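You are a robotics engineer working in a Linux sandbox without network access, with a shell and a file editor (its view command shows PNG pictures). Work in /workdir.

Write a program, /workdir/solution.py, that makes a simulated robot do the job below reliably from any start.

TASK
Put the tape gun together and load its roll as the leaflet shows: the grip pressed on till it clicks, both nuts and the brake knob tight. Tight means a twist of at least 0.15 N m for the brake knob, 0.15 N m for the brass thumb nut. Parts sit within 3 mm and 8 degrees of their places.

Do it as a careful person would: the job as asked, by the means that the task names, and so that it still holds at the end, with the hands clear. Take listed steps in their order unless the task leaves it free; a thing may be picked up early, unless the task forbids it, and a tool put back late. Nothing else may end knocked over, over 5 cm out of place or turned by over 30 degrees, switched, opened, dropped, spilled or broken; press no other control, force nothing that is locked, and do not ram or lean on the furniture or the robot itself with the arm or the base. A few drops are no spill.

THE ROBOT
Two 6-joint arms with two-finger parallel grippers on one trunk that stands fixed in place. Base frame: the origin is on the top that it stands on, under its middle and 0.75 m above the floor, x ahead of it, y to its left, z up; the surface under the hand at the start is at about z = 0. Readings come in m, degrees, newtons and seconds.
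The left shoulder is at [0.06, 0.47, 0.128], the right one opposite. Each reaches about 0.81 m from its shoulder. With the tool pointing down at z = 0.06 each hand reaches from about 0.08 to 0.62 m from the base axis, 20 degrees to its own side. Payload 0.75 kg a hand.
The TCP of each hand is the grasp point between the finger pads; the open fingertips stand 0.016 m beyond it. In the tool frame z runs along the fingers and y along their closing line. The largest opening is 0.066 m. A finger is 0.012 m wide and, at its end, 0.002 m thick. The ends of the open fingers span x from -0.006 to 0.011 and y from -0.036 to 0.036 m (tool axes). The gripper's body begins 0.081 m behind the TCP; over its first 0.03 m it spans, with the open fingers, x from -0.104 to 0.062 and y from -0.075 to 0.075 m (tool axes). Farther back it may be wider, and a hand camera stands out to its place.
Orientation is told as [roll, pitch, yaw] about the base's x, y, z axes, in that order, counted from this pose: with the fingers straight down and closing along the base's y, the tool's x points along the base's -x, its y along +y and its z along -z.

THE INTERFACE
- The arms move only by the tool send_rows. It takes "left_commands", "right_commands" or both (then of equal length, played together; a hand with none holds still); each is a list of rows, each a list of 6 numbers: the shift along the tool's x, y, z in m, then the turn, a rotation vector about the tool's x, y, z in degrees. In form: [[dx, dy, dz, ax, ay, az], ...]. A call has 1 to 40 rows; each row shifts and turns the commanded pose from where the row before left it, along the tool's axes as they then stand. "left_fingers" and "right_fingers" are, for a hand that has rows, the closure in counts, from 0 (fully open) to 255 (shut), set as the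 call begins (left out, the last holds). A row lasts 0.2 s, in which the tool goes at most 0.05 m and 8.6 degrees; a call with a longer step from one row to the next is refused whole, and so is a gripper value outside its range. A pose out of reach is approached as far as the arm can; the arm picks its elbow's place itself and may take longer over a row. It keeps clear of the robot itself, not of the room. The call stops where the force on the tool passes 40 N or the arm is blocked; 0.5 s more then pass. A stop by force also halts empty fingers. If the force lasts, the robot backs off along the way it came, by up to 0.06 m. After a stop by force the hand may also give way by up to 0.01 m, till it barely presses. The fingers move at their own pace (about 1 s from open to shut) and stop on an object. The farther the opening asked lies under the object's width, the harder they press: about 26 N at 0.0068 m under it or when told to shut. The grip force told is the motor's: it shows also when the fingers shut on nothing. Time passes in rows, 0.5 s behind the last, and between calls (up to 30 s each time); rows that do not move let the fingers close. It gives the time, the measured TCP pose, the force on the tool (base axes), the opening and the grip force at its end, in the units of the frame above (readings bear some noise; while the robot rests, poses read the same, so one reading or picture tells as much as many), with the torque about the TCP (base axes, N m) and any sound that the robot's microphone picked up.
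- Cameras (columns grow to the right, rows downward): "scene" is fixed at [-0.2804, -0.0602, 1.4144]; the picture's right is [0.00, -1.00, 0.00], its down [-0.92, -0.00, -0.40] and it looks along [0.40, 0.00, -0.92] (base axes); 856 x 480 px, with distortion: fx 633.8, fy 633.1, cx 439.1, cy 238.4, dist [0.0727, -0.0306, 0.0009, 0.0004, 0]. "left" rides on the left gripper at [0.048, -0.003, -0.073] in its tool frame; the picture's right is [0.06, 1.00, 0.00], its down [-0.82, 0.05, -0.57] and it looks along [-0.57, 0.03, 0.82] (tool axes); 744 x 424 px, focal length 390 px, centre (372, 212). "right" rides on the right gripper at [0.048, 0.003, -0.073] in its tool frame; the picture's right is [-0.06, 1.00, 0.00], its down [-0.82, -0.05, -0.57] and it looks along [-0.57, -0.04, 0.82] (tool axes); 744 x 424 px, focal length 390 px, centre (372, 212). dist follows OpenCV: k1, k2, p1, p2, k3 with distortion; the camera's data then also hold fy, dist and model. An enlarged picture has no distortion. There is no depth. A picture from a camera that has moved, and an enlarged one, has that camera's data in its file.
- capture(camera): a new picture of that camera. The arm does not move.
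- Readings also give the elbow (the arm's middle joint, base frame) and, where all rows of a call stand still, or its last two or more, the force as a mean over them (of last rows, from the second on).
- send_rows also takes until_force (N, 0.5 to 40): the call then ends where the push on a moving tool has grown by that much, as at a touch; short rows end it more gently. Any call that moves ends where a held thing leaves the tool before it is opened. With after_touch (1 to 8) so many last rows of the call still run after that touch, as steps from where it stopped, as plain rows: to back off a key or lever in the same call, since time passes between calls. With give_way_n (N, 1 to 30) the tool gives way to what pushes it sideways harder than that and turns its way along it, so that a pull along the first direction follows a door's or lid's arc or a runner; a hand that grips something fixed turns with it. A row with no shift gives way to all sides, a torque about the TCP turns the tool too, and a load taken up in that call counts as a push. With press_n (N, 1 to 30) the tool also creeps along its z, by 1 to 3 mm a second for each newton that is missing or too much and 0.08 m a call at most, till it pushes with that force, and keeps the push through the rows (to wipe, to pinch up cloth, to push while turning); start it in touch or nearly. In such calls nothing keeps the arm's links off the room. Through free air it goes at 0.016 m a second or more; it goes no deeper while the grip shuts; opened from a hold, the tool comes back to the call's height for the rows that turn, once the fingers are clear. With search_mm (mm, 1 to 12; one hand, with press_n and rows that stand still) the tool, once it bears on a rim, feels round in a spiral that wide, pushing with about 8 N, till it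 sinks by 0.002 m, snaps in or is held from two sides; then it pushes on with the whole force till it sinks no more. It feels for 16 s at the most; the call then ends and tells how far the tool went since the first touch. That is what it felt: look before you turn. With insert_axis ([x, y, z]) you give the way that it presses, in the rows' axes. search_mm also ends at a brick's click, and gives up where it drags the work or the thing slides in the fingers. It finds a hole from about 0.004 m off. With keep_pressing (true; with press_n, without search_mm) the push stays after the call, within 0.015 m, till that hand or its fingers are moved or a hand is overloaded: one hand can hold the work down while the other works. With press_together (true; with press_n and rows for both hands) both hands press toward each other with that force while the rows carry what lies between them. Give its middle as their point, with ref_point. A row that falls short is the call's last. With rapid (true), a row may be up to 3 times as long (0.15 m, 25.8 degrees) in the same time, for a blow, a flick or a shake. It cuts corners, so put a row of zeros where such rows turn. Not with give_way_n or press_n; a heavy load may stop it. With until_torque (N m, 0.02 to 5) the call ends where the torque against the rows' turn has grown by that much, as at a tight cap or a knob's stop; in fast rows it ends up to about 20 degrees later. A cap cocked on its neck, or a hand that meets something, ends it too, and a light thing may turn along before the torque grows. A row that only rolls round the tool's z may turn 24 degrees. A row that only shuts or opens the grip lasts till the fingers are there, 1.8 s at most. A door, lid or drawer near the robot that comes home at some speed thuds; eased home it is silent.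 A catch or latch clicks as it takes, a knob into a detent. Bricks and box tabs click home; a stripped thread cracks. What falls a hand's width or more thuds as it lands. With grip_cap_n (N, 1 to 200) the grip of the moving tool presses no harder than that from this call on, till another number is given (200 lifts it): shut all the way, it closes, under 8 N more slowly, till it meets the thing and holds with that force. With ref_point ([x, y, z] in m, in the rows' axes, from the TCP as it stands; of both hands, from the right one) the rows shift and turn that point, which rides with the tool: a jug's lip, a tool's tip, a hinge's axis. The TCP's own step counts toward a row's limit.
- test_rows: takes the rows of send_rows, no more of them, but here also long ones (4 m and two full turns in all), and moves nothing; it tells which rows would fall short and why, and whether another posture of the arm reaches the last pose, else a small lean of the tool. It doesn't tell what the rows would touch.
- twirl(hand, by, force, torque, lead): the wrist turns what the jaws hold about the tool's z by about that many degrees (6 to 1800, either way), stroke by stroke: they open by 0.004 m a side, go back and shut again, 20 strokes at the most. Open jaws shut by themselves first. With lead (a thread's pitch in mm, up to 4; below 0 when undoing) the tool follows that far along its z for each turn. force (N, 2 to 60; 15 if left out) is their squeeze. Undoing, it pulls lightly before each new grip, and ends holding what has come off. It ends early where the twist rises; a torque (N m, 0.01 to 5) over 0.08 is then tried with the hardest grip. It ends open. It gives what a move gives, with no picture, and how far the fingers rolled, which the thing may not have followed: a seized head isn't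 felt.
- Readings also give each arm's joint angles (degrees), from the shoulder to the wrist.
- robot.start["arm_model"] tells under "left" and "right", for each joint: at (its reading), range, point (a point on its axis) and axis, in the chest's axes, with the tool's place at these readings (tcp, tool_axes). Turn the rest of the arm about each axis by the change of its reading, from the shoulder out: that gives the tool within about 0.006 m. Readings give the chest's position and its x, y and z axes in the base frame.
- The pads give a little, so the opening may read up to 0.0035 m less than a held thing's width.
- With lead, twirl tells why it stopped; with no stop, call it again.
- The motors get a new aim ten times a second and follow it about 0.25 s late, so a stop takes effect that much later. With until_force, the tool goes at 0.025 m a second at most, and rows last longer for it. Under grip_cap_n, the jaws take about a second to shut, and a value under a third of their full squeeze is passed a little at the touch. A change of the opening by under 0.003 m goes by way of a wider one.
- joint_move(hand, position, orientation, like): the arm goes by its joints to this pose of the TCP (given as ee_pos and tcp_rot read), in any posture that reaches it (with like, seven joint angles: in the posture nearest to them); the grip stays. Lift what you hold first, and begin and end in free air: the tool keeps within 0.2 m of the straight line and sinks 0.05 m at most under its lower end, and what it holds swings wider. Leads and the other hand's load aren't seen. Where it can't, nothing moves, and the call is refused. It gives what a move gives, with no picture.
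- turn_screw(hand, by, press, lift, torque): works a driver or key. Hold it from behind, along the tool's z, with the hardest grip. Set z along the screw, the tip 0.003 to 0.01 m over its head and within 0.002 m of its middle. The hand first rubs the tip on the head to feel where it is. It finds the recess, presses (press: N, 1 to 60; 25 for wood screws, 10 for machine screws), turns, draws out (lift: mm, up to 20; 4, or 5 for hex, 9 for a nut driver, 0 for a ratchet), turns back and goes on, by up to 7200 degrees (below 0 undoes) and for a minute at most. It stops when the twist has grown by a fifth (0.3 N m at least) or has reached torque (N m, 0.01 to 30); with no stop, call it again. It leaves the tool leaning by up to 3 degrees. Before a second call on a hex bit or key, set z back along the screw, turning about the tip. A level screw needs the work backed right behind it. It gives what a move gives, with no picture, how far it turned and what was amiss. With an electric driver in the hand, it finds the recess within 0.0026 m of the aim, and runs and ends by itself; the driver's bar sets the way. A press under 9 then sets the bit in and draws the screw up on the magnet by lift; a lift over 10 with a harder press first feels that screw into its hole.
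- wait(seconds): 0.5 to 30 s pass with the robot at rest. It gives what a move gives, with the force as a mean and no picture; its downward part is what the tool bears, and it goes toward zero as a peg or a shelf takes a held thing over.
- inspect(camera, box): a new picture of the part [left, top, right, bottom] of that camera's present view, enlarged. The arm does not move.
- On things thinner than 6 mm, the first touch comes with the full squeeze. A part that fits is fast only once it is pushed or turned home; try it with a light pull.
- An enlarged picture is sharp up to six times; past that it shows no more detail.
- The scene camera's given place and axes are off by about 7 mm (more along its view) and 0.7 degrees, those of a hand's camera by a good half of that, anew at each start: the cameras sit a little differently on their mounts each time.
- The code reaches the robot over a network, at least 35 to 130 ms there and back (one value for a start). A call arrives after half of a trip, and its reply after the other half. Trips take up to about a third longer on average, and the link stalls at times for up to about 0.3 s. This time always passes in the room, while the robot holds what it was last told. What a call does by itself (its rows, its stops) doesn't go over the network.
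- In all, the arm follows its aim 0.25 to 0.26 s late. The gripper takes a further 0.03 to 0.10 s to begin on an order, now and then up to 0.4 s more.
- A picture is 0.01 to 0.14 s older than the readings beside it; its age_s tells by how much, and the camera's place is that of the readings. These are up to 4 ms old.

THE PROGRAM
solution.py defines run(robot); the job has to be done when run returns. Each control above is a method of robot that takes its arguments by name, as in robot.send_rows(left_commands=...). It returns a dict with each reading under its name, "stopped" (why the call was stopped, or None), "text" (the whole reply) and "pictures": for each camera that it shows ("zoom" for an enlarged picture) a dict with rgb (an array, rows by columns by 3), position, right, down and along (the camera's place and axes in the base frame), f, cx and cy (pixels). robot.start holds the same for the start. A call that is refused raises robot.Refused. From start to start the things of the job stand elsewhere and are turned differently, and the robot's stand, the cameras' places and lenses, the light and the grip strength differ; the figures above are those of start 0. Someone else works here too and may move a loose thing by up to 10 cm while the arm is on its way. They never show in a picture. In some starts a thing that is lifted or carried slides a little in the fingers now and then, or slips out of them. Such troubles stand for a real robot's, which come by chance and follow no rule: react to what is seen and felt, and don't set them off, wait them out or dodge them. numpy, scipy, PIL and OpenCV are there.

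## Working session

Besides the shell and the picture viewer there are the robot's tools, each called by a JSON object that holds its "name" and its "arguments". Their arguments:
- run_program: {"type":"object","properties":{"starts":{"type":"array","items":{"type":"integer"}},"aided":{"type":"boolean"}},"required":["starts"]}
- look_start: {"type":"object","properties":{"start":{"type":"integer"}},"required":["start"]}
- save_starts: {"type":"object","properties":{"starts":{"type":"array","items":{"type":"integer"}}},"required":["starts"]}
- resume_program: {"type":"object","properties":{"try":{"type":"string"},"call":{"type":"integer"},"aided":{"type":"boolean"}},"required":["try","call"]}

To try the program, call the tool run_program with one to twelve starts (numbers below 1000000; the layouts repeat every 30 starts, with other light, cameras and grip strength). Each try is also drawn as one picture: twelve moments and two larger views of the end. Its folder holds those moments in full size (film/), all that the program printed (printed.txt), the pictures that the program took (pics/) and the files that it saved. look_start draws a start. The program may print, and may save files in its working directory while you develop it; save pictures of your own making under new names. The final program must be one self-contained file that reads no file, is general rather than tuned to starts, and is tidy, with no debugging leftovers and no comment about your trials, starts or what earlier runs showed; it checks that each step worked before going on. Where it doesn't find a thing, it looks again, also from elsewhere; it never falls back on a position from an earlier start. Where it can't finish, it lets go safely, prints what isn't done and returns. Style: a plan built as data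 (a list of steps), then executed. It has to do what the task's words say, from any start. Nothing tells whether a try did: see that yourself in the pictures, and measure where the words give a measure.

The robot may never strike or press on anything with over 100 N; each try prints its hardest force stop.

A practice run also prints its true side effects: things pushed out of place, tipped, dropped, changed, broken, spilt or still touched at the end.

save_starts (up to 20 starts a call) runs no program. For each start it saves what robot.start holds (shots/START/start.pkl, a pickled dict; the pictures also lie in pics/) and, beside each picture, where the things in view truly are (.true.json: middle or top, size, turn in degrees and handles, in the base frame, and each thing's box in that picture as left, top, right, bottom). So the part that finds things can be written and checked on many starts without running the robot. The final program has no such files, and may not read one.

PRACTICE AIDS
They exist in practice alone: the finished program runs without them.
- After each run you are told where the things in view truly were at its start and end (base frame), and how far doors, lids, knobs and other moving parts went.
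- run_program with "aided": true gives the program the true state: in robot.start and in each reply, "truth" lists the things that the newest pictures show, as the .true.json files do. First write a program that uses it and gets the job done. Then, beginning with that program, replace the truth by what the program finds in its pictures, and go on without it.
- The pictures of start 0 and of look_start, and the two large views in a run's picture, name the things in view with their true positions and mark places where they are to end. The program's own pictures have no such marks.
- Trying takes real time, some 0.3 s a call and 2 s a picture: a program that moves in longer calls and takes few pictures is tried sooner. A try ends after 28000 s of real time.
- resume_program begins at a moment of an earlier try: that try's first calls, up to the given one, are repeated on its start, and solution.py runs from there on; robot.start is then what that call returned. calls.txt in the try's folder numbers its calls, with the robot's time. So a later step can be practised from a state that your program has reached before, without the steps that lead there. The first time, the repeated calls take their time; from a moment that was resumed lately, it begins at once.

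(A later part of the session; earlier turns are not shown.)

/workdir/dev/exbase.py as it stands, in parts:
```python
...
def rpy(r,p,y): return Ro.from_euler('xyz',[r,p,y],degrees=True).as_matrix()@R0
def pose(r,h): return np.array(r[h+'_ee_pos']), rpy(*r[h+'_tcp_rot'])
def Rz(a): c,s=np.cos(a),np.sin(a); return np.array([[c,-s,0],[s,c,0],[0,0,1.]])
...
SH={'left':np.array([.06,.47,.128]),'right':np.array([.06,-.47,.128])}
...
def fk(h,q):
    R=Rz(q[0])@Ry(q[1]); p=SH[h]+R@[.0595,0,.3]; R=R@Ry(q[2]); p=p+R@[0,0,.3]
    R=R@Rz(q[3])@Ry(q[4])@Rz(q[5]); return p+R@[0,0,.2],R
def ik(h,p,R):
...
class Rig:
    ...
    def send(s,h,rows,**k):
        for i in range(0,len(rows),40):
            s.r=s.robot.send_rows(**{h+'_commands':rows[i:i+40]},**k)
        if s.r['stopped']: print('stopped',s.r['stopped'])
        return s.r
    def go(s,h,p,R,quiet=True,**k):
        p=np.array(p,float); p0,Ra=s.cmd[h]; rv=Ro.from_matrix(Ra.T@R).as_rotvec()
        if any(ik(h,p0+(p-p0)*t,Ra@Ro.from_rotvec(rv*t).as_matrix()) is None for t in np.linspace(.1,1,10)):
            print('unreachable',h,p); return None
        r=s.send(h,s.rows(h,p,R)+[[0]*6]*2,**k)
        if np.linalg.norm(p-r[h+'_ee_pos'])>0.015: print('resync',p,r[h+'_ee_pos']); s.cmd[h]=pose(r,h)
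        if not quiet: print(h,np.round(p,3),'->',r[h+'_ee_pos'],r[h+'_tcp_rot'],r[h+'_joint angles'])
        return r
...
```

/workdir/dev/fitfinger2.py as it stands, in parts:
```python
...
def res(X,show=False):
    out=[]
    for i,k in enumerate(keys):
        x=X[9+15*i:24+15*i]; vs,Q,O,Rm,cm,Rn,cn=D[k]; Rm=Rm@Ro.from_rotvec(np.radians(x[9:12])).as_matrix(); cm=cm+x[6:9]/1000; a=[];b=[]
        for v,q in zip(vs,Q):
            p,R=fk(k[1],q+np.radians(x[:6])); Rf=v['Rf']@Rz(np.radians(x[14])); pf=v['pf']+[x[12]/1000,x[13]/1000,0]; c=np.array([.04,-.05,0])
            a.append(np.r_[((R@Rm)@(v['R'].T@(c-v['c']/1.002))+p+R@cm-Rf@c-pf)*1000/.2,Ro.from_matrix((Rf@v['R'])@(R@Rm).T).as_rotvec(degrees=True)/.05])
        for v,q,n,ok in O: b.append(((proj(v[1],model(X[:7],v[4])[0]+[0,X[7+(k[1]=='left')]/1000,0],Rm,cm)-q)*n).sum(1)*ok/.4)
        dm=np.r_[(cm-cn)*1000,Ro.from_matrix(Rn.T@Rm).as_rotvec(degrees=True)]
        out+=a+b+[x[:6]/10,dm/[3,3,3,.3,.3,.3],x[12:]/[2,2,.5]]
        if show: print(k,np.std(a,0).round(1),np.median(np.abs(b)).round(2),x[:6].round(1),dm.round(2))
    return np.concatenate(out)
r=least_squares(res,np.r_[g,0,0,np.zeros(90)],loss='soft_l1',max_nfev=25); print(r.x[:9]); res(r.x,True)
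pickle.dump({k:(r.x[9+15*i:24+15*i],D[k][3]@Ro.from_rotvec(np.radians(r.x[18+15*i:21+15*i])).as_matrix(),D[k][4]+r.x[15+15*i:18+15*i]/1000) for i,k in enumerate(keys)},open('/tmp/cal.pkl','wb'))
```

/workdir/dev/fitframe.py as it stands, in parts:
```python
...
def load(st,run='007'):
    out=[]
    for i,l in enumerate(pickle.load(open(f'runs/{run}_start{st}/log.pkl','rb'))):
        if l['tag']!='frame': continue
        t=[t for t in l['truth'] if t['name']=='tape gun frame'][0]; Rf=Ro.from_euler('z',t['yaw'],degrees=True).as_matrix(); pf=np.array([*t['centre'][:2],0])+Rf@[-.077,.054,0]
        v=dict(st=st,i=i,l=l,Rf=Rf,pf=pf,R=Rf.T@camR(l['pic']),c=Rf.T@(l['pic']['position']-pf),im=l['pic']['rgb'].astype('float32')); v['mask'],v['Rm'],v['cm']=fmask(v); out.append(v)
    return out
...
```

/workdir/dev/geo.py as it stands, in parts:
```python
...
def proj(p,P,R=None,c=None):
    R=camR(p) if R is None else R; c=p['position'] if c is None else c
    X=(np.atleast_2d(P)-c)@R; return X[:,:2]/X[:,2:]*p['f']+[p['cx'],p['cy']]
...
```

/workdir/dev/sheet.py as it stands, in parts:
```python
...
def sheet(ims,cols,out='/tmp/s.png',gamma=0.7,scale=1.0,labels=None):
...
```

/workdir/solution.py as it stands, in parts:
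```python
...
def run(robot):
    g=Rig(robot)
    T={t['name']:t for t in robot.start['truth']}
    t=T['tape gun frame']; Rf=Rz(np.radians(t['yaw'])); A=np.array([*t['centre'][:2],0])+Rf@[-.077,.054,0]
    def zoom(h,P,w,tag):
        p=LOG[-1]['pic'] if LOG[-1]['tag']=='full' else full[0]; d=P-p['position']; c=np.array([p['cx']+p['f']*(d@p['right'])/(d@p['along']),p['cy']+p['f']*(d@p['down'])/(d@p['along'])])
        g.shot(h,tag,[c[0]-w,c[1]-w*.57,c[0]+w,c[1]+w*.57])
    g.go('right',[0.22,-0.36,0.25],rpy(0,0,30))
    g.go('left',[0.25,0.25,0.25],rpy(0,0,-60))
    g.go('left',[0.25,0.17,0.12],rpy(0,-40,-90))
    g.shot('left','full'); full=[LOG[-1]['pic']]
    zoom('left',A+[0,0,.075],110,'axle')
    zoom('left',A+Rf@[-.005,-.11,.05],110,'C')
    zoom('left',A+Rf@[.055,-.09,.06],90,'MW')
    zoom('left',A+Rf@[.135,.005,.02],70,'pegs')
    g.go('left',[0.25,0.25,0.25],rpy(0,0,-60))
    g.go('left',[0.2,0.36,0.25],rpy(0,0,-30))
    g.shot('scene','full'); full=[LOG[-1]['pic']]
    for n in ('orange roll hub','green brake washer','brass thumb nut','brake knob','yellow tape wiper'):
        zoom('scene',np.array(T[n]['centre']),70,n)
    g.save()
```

View /tmp/s.png

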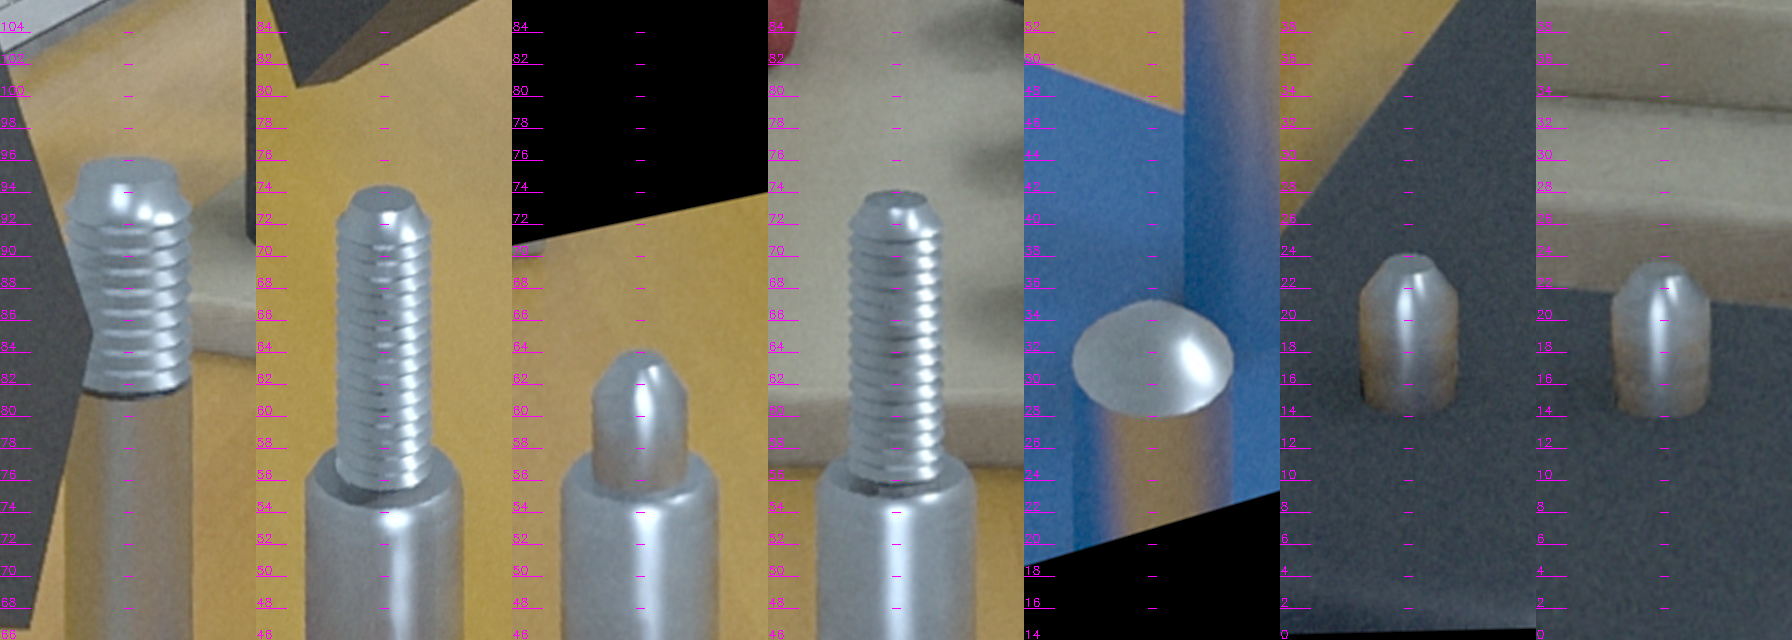

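```bash
cd /workdir; cat >> dev/geo.py <<'E'
def gn(f,x,n=8,c=2.5,eps=1e-3):
    x=np.array(x,float)
    for _ in range(n):
        e=f(x); J=np.array([(f(x+d*eps)-e)/eps for d in np.eye(len(x))]).T; w=1/np.sqrt(1+(e/c)**2)
        x=x-np.linalg.solve(J.T@(J*w[:,None])+1e-6*np.eye(len(x)),J.T@(w*e))
    return x
E
python3 - <<'E'
s=open('dev/fitfinger2.py').read()
s=s.replace("r=least_squares(res,np.r_[g,0,0,np.zeros(90)],loss='soft_l1',max_nfev=25);","class r: x=gn(res,np.r_[g,0,0,np.zeros(90)],8)\n").replace("\n print(r.x[:9])","\nprint(r.x[:9])")
s=s.replace("v['c']/1.002)","v['c']/1.002-[0,0,.0008])").replace("(c-v['c']","(c-v['c']")
open('dev/fitfinger2.py','w').write(s)
E
time python3 dev/fitfinger2.py
```

```text
[ 8.3984 -1.6448  1.6497 -0.3543  0.0976  0.1988  0.443  -0.0851 -0.3095]
(17, 'right') [1.  1.1 1.8 0.9 1.  1.1] 0.37 [-1.9 -0.4  0.   5.2  0.2  2.3] [ 1.42  1.85  0.8   0.41 -0.46  0.08]
(17, 'left') [0.6 1.2 1.4 0.8 1.7 0.5] 0.34 [-0.   0.2 -0.5  0.6  1.3 -1.9] [ 5.76 -0.55  2.41 -0.16  0.2   0.44]
(24, 'right') [0.7 1.2 0.9 1.3 1.3 0.9] 0.3 [-0.2  0.2 -0.1  1.2 -0.8  1.3] [ 2.84 -0.48 -3.69  0.29 -0.35 -0.41]
(24, 'left') [0.5 1.1 1.4 1.1 0.9 1.2] 0.31 [ 0.1 -0.1 -0.  -0.3  0.   2.8] [ 0.07  0.23  2.9  -0.03 -0.24  0.3 ]
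(9, 'right') [0.6 0.8 2.  1.3 1.4 0.9] 0.36 [ 0.1  0.1 -0.1 -1.3  1.1  0.8] [-3.21  3.88 -1.21 -0.02 -0.24  0.05]
(9, 'left') [1.  0.5 0.7 0.7 1.4 1.4] 0.4 [-0.7  0.2  0.4  3.7  2.8 -0.8] [-3.4   2.94  6.34  0.16  0.19 -0.21]
real	0m11.979s
user	0m12.667s
sys	0m0.134s
```

```bash
cd /workdir; cat > /tmp/m.py <<'E'
import sys; sys.path.insert(0,'dev')
from geo import *; from sheet import *
from exbase import fk,ik,joints,pose,SH,Rz,Ry
cal=pickle.load(open('/tmp/cal.pkl','rb')); st=17
L=pickle.load(open(f'runs/007_start{st}/log.pkl','rb'))
T={}
for l in L:
    for t in l['truth']: T[t['name']]=t
def top(i,n,z,half,lab):
    l=L[i]; h=l['cam']; x,Rm,cm=cal[(st,h)]; p,R=fk(h,ik(h,*pose(l['read'],h))+np.radians(x[:6])); c=p+R@cm; R=R@Rm
    t=T[n]; k=460/(2*half); gy,gx=np.mgrid[half:-half:-1/k,-half:half:1/k]; X=np.c_[gx.ravel(),gy.ravel(),0*gx.ravel()]/1000@Rz(np.radians(t['yaw'])).T+[*t['centre'][:2],z/1000]
    uv=(proj(l['pic'],X,R,c)-.5).reshape(gx.shape+(2,)).astype('float32'); o=cv2.remap(l['pic']['rgb'],uv[...,0],uv[...,1],cv2.INTER_CUBIC); o=(255*(o/255.)**.6).astype('uint8')
    for a in range(-half//10*10,half,10):
        for b in range(-half//10*10,half,10): cv2.drawMarker(o,(int((a+half)*k),int((half-b)*k)),(255,0,255) if a and b else (0,255,0),0,5)
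    cv2.putText(o,f'{lab} z={z} cam '+str((Rz(np.radians(t['yaw'])).T@(c-[*t['centre'][:2],z/1000])*1000).round()),(2,14),0,.45,(0,0,0),1); return o[:460,:460]
sheet([top(32,'yellow tape wiper',60,35,'wiper'),top(34,'yellow tape wiper',60,35,'wiper'),top(26,'brake knob',24,25,'knob'),top(28,'brass thumb nut',21,25,'nut') if 0 else top(38,'brass thumb nut',21,20,'nut'),top(58,'orange roll hub',61,50,'hub'),top(65,'orange roll hub',51,50,'hub'),top(70,'white retaining disc',18,50,'disc'),top(26,'red grip shell',24,60,'grip')],4,gamma=1)
E
python3 /tmp/m.py
```

```text
(no output)
```

View /tmp/s.png

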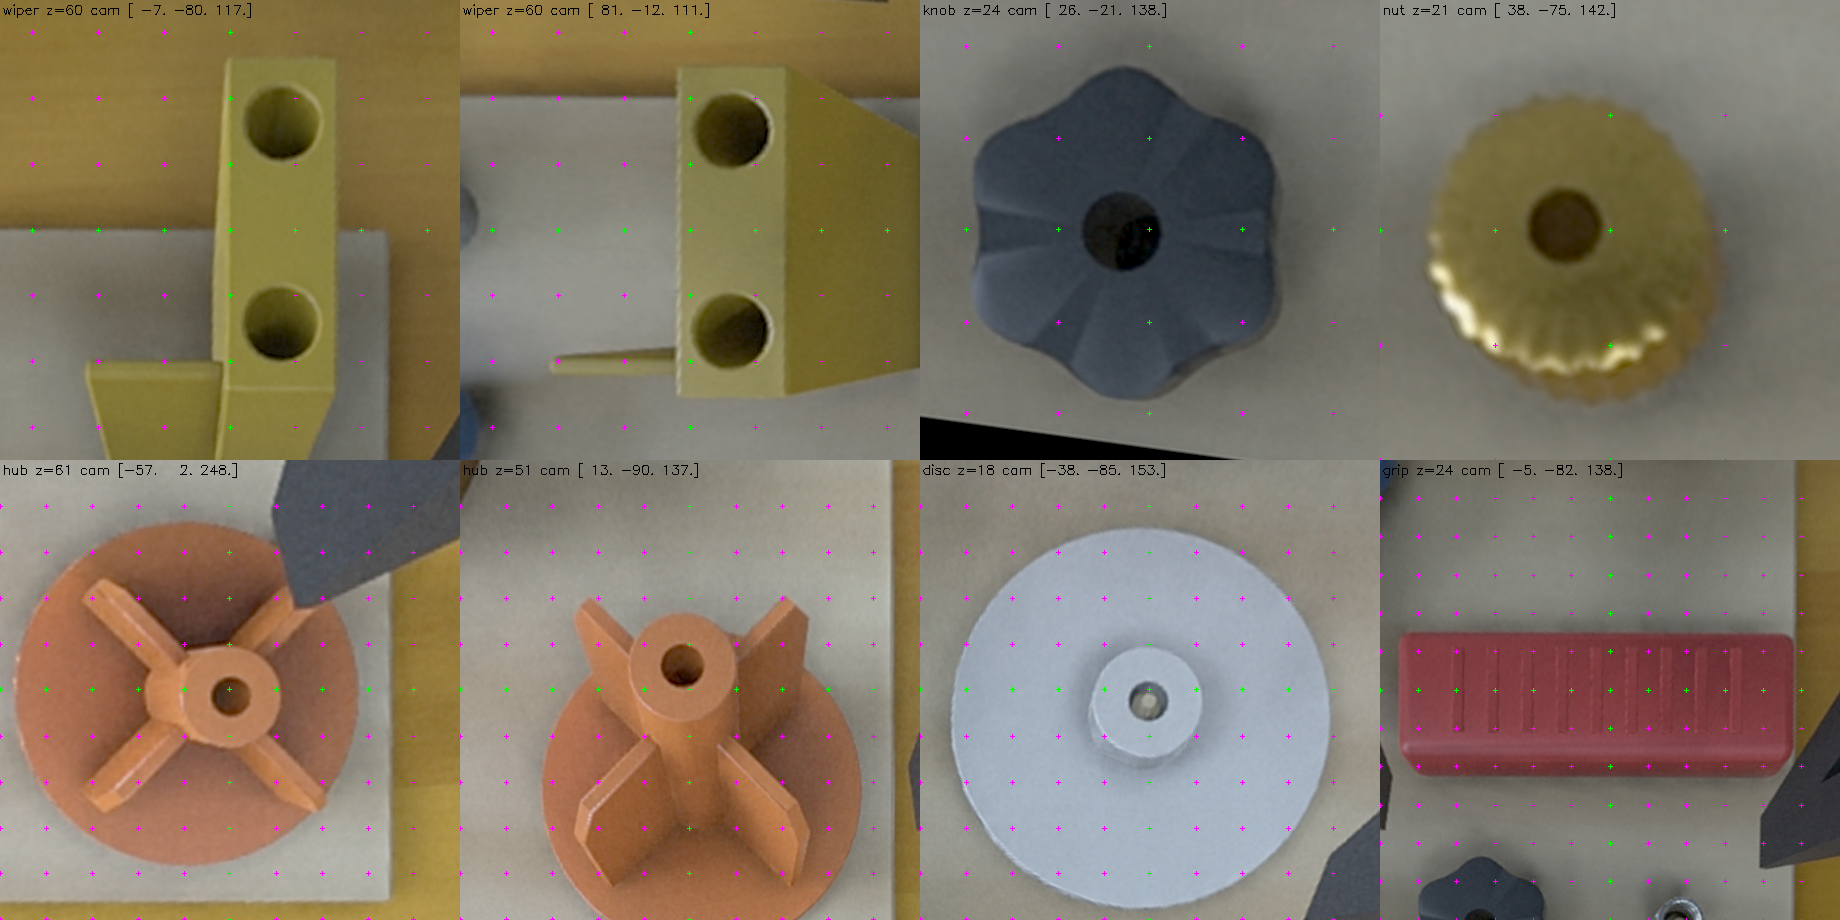

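```bash
cd /workdir; cat dev/exbase.py - > solution.py <<'E'
def run(robot):
    g=Rig(robot); rng=np.random.default_rng(int(1e4*robot.start['left_ee_pos'][0]))
    g.go('left',[.25,.35,.2],rpy(0,0,0)); h='right'; Z=[[0]*6]
    def jrows(qs):
        out=[]
        for q in qs: out+=g.rows(h,*fk(h,q))
        return out
    def err(P): return P-np.array(g.r[h+'_ee_pos'])
    res={}
    for trial in range(4):
      for mode in 'ABCD':
        P=np.array([.24,-.03,.13])+rng.uniform(-1,1,3)*[.04,.04,.005]; R=rpy(0,0,rng.uniform(0,60))
        g.send(h,g.rows(h,P+[0,0,.04],R)+g.rows(h,P+[0,0,.004],R,v=.012)+Z)
        E=[err(P)]; last=np.zeros(6)
        for k in range(7):
            e=err(P); p,Rc=g.cmd[h]; qc=ik(h,p,Rc); q=ik(h,*pose(g.r,h))
            if mode=='A':
                rows=g.rows(h,p+e*[1,1,.5],Rc)+Z
            elif mode=='B':
                t=p+e*[.8,.8,.5]; q1=ik(h,t,Rc); d=np.radians([.5,-2.,1.5,-1.5,-1.5,0])
                rows=jrows([q1+d*s for s in (1,1,.6,.3,.1,0,0)])
            elif mode=='C':
                J=np.array([(fk(h,q+d*1e-4)[0]-fk(h,q)[0])/1e-4 for d in np.eye(6)]).T[:,[0,1,4]]
                dq=np.zeros(6); dq[[0,1,4]]=np.linalg.solve(J,e*[1,1,0]); dq[1]=0
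                dq[abs(dq)*[500,0,0,0,200,0]<.25]=0
                rev=np.sign(dq)*(np.sign(dq)*last<0)*np.radians([.12,0,0,0,.3,0]); last=np.where(dq!=0,np.sign(dq),last)
                rows=jrows([qc+dq+rev]*2)
            else:
                t=p+e*[.8,.8,.5]; q1=ik(h,t,Rc); d=np.radians([.25,0,-.5,.6,.7,0])
                rows=jrows([q1+d*s for s in (1,-1,.8,-.8,.6,-.6,.4,-.4,.2,0,0)])
            g.send(h,rows); E.append(err(P))
        a=np.array(g.r[h+'_ee_pos']); qc=ik(h,*g.cmd[h]); D=[]
        for k in range(3):
            g.send(h,jrows([qc+np.radians([0,.3*(k+1),0,0,0,0])]*2) if trial%2 else g.rows(h,g.cmd[h][0]-[0,0,.0025],g.cmd[h][1])+Z); D.append((np.array(g.r[h+'_ee_pos'])-a)*1000)
        print(mode,(np.linalg.norm(np.array(E)[:,:2],axis=1)*1000).round(1),'z',round(E[-1][2]*1000,1),'shoulder' if trial%2 else 'straight',np.round(D,1).tolist())
E
```

```text
(no output)
```

{"name": "run_program", "arguments": {"starts": [17,2]}}

```text
start 17: the program ran to its end; ended at 287 s after 177 calls; force stops 0; side effects: none; picture: runs/010_start17/film.png
truly, at the start (base frame, m): tape gun frame middle [0.248, 0.004, 0.048], turned -86.0 degrees; green brake washer middle [0.329, 0.203, 0.018], turned -94.0 degrees; orange roll hub middle [0.205, 0.222, 0.035], turned -94.0 degrees; brown tape roll middle [0.325, 0.329, 0.032], turned -94.0 degrees; white retaining disc middle [0.209, 0.352, 0.013], turned -94.0 degrees; brake spring middle [0.194, -0.333, 0.014], turned -92.0 degrees; black press roller middle [0.372, -0.19, 0.034], turned -92.0 degrees; white guide roller middle [0.37, -0.245, 0.034], turned -92.0 degrees; yellow tape wiper middle [0.359, -0.334, 0.034], turned -92.0 degrees; blue side bar middle [0.297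, -0.207, 0.019], turned -92.0 degrees; brake knob middle [0.194, -0.28, 0.016], turned -92.0 degrees; brass thumb nut middle [0.2, -0.174, 0.015], turned -92.0 degrees; brass thumb nut middle [0.198, -0.224, 0.015], turned -92.0 degrees; red grip shell middle [0.254, -0.313, 0.016], turned -92.0 degrees; tape gun leaflet middle [0.561, -0.294, 0.133], turned -94.0 degrees; roller board middle [0.281, -0.262, 0.011], turned -92.0 degrees
truly, at the end (base frame, m): tape gun frame middle [0.248, 0.004, 0.048], turned -86.0 degrees; green brake washer middle [0.329, 0.203, 0.018], turned -94.0 degrees; orange roll hub middle [0.205, 0.222, 0.035], turned -94.0 degrees; brown tape roll middle [0.325, 0.329, 0.032], turned -94.0 degrees; white retaining disc middle [0.209, 0.352, 0.013], turned -94.0 degrees; black press roller middle [0.372, -0.19, 0.034], turned -92.0 degrees; white guide roller middle [0.37, -0.245, 0.034], turned -92.0 degrees; yellow tape wiper middle [0.359, -0.334, 0.034], turned -92.0 degrees; blue side bar middle [0.297, -0.207, 0.019], turned -92.0 degrees; brake knob middle [0.194, -0.28, 0.016], turned -92.0 degrees; brass thumb nut middle [0.2, -0.174, 0.015], turned -92.0 degrees; brass thumb nut middle [0.198, -0.224, 0.015], turned -92.0 degrees; reel board middle [0.27, 0.282, 0.012], turned -94.0 degrees; packing tape roll middle [0.376, 0.511, 0.024], turned -81.0 degrees; roller board middle [0.281, -0.262, 0.011], turned -92.0 degrees; small flat box lid middle [0.513, 0.43, 0.034], turned to -0.0 degrees (shut 0.0, open 170.0)
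truly, parts that move: small flat box lid turns from 0 (shut) to 170 (open) degrees: -0 at the start, -0 to -0 on the way, -0 at the end
A [1.8 1.6 1.  1.1 1.  0.5 0.3 0.4] z 1.5 straight [[0.2, 0.2, -0.1], [0.7, 1.3, -1.2], [1.2, 1.2, -3.2]]
B [0.9 1.  0.4 1.1 0.9 0.4 1.5 0.4] z -0.4 straight [[0.1, 0.1, -0.1], [0.7, 1.2, -1.0], [1.0, 1.6, -2.8]]
C [1.6 0.8 0.5 0.6 0.6 0.5 0.4 0.4] z -5.1 straight [[0.0, -0.4, -1.0], [0.0, -0.9, -3.5], [-0.1, -0.9, -6.2]]
D [3.5 1.2 1.5 0.7 0.8 0.5 0.2 0.4] z -0.4 straight [[0.0, 0.1, 0.2], [-0.2, -0.3, -2.6], [0.1, 0.8, -3.0]]
A [3.  0.9 0.4 0.5 0.6 0.6 0.8 0.7] z -0.2 shoulder [[0.1, -0.1, 0.5], [0.4, 0.5, 0.4], [-0.1, 0.7, -1.8]]
B [2.6 1.5 0.1 0.5 0.7 0.6 0.4 0.4] z -0.4 shoulder [[0.5, -0.3, -2.7], [0.8, 0.4, -4.0], [1.0, 0.0, -5.2]]
C [3.1 1.4 0.9 0.5 0.7 0.7 0.9 0.7] z 4.0 shoulder [[0.4, 0.2, -0.2], [0.9, -0.1, -0.2], [0.9, -0.2, -0.3]]
D [2.6 0.6 0.7 0.7 0.3 0.3 1.3 0.4] z 1.2 shoulder [[0.1, -0.1, -1.8], [0.2, -0.5, -1.9], [-0.3, -0.5, -2.3]]
A [2.2 0.3 0.2 0.9 1.6 0.5 0.5 0.8] z -1.6 straight [[0.0, 0.1, 0.2], [0.5, 1.3, 0.5], [0.5, 1.6, -0.7]]
B [3.3 2.4 0.2 0.2 0.4 0.6 1.1 0.7] z 1.7 straight [[0.1, 0.1, 0.1], [0.7, 1.1, -0.3], [1.2, 1.6, -1.3]]
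C [2.1 1.5 0.8 1.2 0.9 0.7 0.3 0.4] z -4.4 straight [[0.6, 1.8, -1.2], [0.6, 1.6, -2.9], [0.8, 2.4, -4.2]]
D [1.5 0.3 0.2 0.7 0.3 0.5 0.3 0.2] z -0.5 straight [[0.1, 0.5, 0.0], [0.0, 0.0, -2.8], [0.0, 0.0, -3.4]]
A [3.3 0.9 0.8 0.5 0.4 0.6 1.1 1.1] z 1.7 shoulder [[0.2, 0.3, -0.2], [-0.1, -0.7, -3.7], [0.1, -0.2, -3.9]]
B [2.  1.  0.3 0.7 1.  1.1 0.5 0.7] z -1.2 shoulder [[0.1, -0.2, -2.1], [0.3, -0.3, -2.5], [0.4, 0.0, -5.3]]
C [2.5 1.1 1.  2.3 0.7 1.4 1.4 0.8] z -2.6 shoulder [[0.1, -0.2, 0.0], [-0.3, -1.0, -4.7], [0.2, -0.4, -4.7]]
D [2.6 0.6 0.5 0.1 0.2 0.7 0.5 0.6] z 0.7 shoulder [[0.0, -0.1, -0.8], [0.0, -0.3, -0.6], [0.0, -0.1, -0.5]]

start 2: the program ran to its end; ended at 272 s after 177 calls; force stops 0; side effects: none; picture: runs/010_start2/film.png
truly, at the start (base frame, m): tape gun frame middle [0.257, -0.009, 0.048], turned -93.0 degrees; green brake washer middle [0.338, 0.184, 0.018], turned -99.0 degrees; orange roll hub middle [0.216, 0.214, 0.035], turned -99.0 degrees; brown tape roll middle [0.345, 0.309, 0.032], turned -99.0 degrees; white retaining disc middle [0.231, 0.343, 0.013], turned -99.0 degrees; brake spring middle [0.2, -0.34, 0.014], turned -90.0 degrees; black press roller middle [0.373, -0.19, 0.034], turned -90.0 degrees; white guide roller middle [0.373, -0.245, 0.034], turned -90.0 degrees; yellow tape wiper middle [0.365, -0.334, 0.034], turned -90.0 degrees; blue side bar middle [0.299, -0.21, 0.019], turned -90.0 degrees; brake knob middle [0.198, -0.287, 0.016], turned -90.0 degrees; brass thumb nut middle [0.2, -0.18, 0.015], turned -90.0 degrees; brass thumb nut middle [0.2, -0.23, 0.015], turned -90.0 degrees; red grip shell middle [0.259, -0.317, 0.016], turned -90.0 degrees; tape gun leaflet middle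 [0.535, -0.288, 0.133], turned -95.0 degrees; roller board middle [0.285, -0.265, 0.011], turned -90.0 degrees
truly, at the end (base frame, m): tape gun frame middle [0.257, -0.009, 0.048], turned -93.0 degrees; green brake washer middle [0.338, 0.184, 0.018], turned -99.0 degrees; orange roll hub middle [0.216, 0.214, 0.035], turned -99.0 degrees; brown tape roll middle [0.345, 0.309, 0.032], turned -99.0 degrees; white retaining disc middle [0.231, 0.343, 0.013], turned -99.0 degrees; brake spring middle [0.2, -0.34, 0.014], turned -90.0 degrees; black press roller middle [0.373, -0.19, 0.034], turned -90.0 degrees; white guide roller middle [0.373, -0.245, 0.034], turned -90.0 degrees; yellow tape wiper middle [0.365, -0.334, 0.034], turned -90.0 degrees; blue side bar middle [0.299, -0.21, 0.019], turned -90.0 degrees; brake knob middle [0.198, -0.287, 0.016], turned -90.0 degrees; brass thumb nut middle [0.2, -0.18, 0.015], turned -90.0 degrees; brass thumb nut middle [0.2, -0.23, 0.015], turned -90.0 degrees; red grip shell middle [0.259, -0.317, 0.016], turned -90.0 degrees; reel board middle [0.286, 0.268, 0.012], turned -99.0 degrees; packing tape roll middle [0.323, 0.519, 0.024], turned -86.0 degrees
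A [1.4 0.7 0.5 0.4 0.5 0.6 0.3 0.3] z 2.1 straight [[0.3, 0.3, 0.0], [0.8, 1.0, -1.7], [0.9, 0.9, -3.3]]
B [1.9 1.8 1.1 0.5 0.5 0.6 0.5 0.7] z 0.1 straight [[0.4, -0.1, 0.1], [0.9, 1.1, -0.5], [1.2, 1.6, -3.0]]
C [0.4 0.3 0.6 1.1 0.9 0.5 0.4 0.5] z -4.3 straight [[-0.8, 0.2, -0.1], [-0.7, 0.7, -1.6], [-1.0, 0.5, -4.1]]
D [1.6 1.2 1.1 0.5 0.4 0.1 0.6 0.2] z -2.3 straight [[0.0, 0.1, 0.2], [0.4, 1.1, -0.3], [0.7, 1.6, -1.5]]
A [1.5 0.7 0.4 1.3 1.2 0.5 0.3 0.1] z -0.2 shoulder [[0.1, 0.0, 0.0], [0.4, 0.4, -1.8], [0.4, 0.1, -6.6]]
B [1.1 2.3 1.1 0.4 0.3 0.7 0.3 0.7] z -0.4 shoulder [[0.3, 0.9, -1.0], [-0.5, 1.1, -3.2], [0.0, 1.2, -3.7]]
C [1.7 0.2 0.3 0.2 0.3 0.3 0.3 0.2] z -3.8 shoulder [[1.2, 0.1, -0.1], [1.3, 0.1, -0.2], [0.8, -1.0, -2.2]]
D [0.9 1.1 0.3 0.3 0.8 0.8 0.4 0.6] z 1.9 shoulder [[-0.1, 0.0, 0.0], [-0.1, 0.1, -0.2], [-0.2, -0.3, -4.9]]
A [3.  1.1 1.1 1.1 0.8 0.4 0.8 0.8] z 0.6 straight [[0.1, -0.2, -1.7], [0.2, -0.4, -3.3], [0.3, -0.3, -5.8]]
B [0.1 1.6 0.6 0.3 0.6 0.1 0.7 0.5] z 2.1 straight [[0.3, 0.0, 0.1], [0.9, 1.2, 0.2], [1.1, 1.6, -1.4]]
C [0.4 0.5 0.2 0.2 0.2 0.2 0.2 0.2] z -8.9 straight [[0.5, 0.5, -0.6], [0.4, 0.5, -3.2], [0.6, 0.5, -5.6]]
D [0.2 0.6 0.2 0.4 0.7 0.8 1.5 1.5] z -1.6 straight [[0.2, 0.7, -0.2], [0.6, 0.8, -1.3], [0.4, 1.0, -2.7]]
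A [1.6 0.7 1.  0.9 0.8 0.7 0.7 0.5] z 2.5 shoulder [[0.6, 0.4, -2.2], [1.6, 1.2, -4.6], [1.6, 1.3, -7.1]]
B [1.2 1.2 1.1 0.5 0.2 0.5 1.8 0.5] z -0.6 shoulder [[0.1, 0.2, -1.1], [-0.3, 0.6, -4.1], [0.5, 0.1, -5.2]]
C [1.4 1.  0.5 0.4 0.3 0.3 0.3 0.3] z -6.5 shoulder [[-0.2, 0.7, -0.6], [-1.0, 0.2, -5.4], [-0.9, 0.3, -7.3]]
D [2.1 1.  1.  0.5 0.7 0.9 0.7 0.4] z -0.9 shoulder [[0.0, 0.0, 0.3], [0.0, 0.1, 0.4], [-0.4, 0.0, 0.5]]
```

```bash
cd /workdir; cat runs/010*/printed.txt | sort | cut -c1-60
```

```text
A [1.4 0.7 0.5 0.4 0.5 0.6 0.3 0.3] z 2.1 straight [[0.3, 0.
A [1.5 0.7 0.4 1.3 1.2 0.5 0.3 0.1] z -0.2 shoulder [[0.1, 0
A [1.6 0.7 1.  0.9 0.8 0.7 0.7 0.5] z 2.5 shoulder [[0.6, 0.
A [1.8 1.6 1.  1.1 1.  0.5 0.3 0.4] z 1.5 straight [[0.2, 0.
A [2.2 0.3 0.2 0.9 1.6 0.5 0.5 0.8] z -1.6 straight [[0.0, 0
A [3.  0.9 0.4 0.5 0.6 0.6 0.8 0.7] z -0.2 shoulder [[0.1, -
A [3.  1.1 1.1 1.1 0.8 0.4 0.8 0.8] z 0.6 straight [[0.1, -0
A [3.3 0.9 0.8 0.5 0.4 0.6 1.1 1.1] z 1.7 shoulder [[0.2, 0.
B [0.1 1.6 0.6 0.3 0.6 0.1 0.7 0.5] z 2.1 straight [[0.3, 0.
B [0.9 1.  0.4 1.1 0.9 0.4 1.5 0.4] z -0.4 straight [[0.1, 0
B [1.1 2.3 1.1 0.4 0.3 0.7 0.3 0.7] z -0.4 shoulder [[0.3, 0
B [1.2 1.2 1.1 0.5 0.2 0.5 1.8 0.5] z -0.6 shoulder [[0.1, 0
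B [1.9 1.8 1.1 0.5 0.5 0.6 0.5 0.7] z 0.1 straight [[0.4, -0
B [2.  1.  0.3 0.7 1.  1.1 0.5 0.7] z -1.2 shoulder [[0.1, -
B [2.6 1.5 0.1 0.5 0.7 0.6 0.4 0.4] z -0.4 shoulder [[0.5, -
B [3.3 2.4 0.2 0.2 0.4 0.6 1.1 0.7] z 1.7 straight [[0.1, 0.
C [0.4 0.3 0.6 1.1 0.9 0.5 0.4 0.5] z -4.3 straight [[-0.8, 
C [0.4 0.5 0.2 0.2 0.2 0.2 0.2 0.2] z -8.9 straight [[0.5, 0
C [1.4 1.  0.5 0.4 0.3 0.3 0.3 0.3] z -6.5 shoulder [[-0.2, 
C [1.6 0.8 0.5 0.6 0.6 0.5 0.4 0.4] z -5.1 straight [[0.0, -
C [1.7 0.2 0.3 0.2 0.3 0.3 0.3 0.2] z -3.8 shoulder [[1.2, 0
C [2.1 1.5 0.8 1.2 0.9 0.7 0.3 0.4] z -4.4 straight [[0.6, 1
C [2.5 1.1 1.  2.3 0.7 1.4 1.4 0.8] z -2.6 shoulder [[0.1, -
C [3.1 1.4 0.9 0.5 0.7 0.7 0.9 0.7] z 4.0 shoulder [[0.4, 0.
D [0.2 0.6 0.2 0.4 0.7 0.8 1.5 1.5] z -1.6 straight [[0.2, 0
D [0.9 1.1 0.3 0.3 0.8 0.8 0.4 0.6] z 1.9 shoulder [[-0.1, 0
D [1.5 0.3 0.2 0.7 0.3 0.5 0.3 0.2] z -0.5 straight [[0.1, 0
D [1.6 1.2 1.1 0.5 0.4 0.1 0.6 0.2] z -2.3 straight [[0.0, 0
D [2.1 1.  1.  0.5 0.7 0.9 0.7 0.4] z -0.9 shoulder [[0.0, 0
D [2.6 0.6 0.5 0.1 0.2 0.7 0.5 0.6] z 0.7 shoulder [[0.0, -0
D [2.6 0.6 0.7 0.7 0.3 0.3 1.3 0.4] z 1.2 shoulder [[0.1, -0
D [3.5 1.2 1.5 0.7 0.8 0.5 0.2 0.4] z -0.4 straight [[0.0, 0
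```

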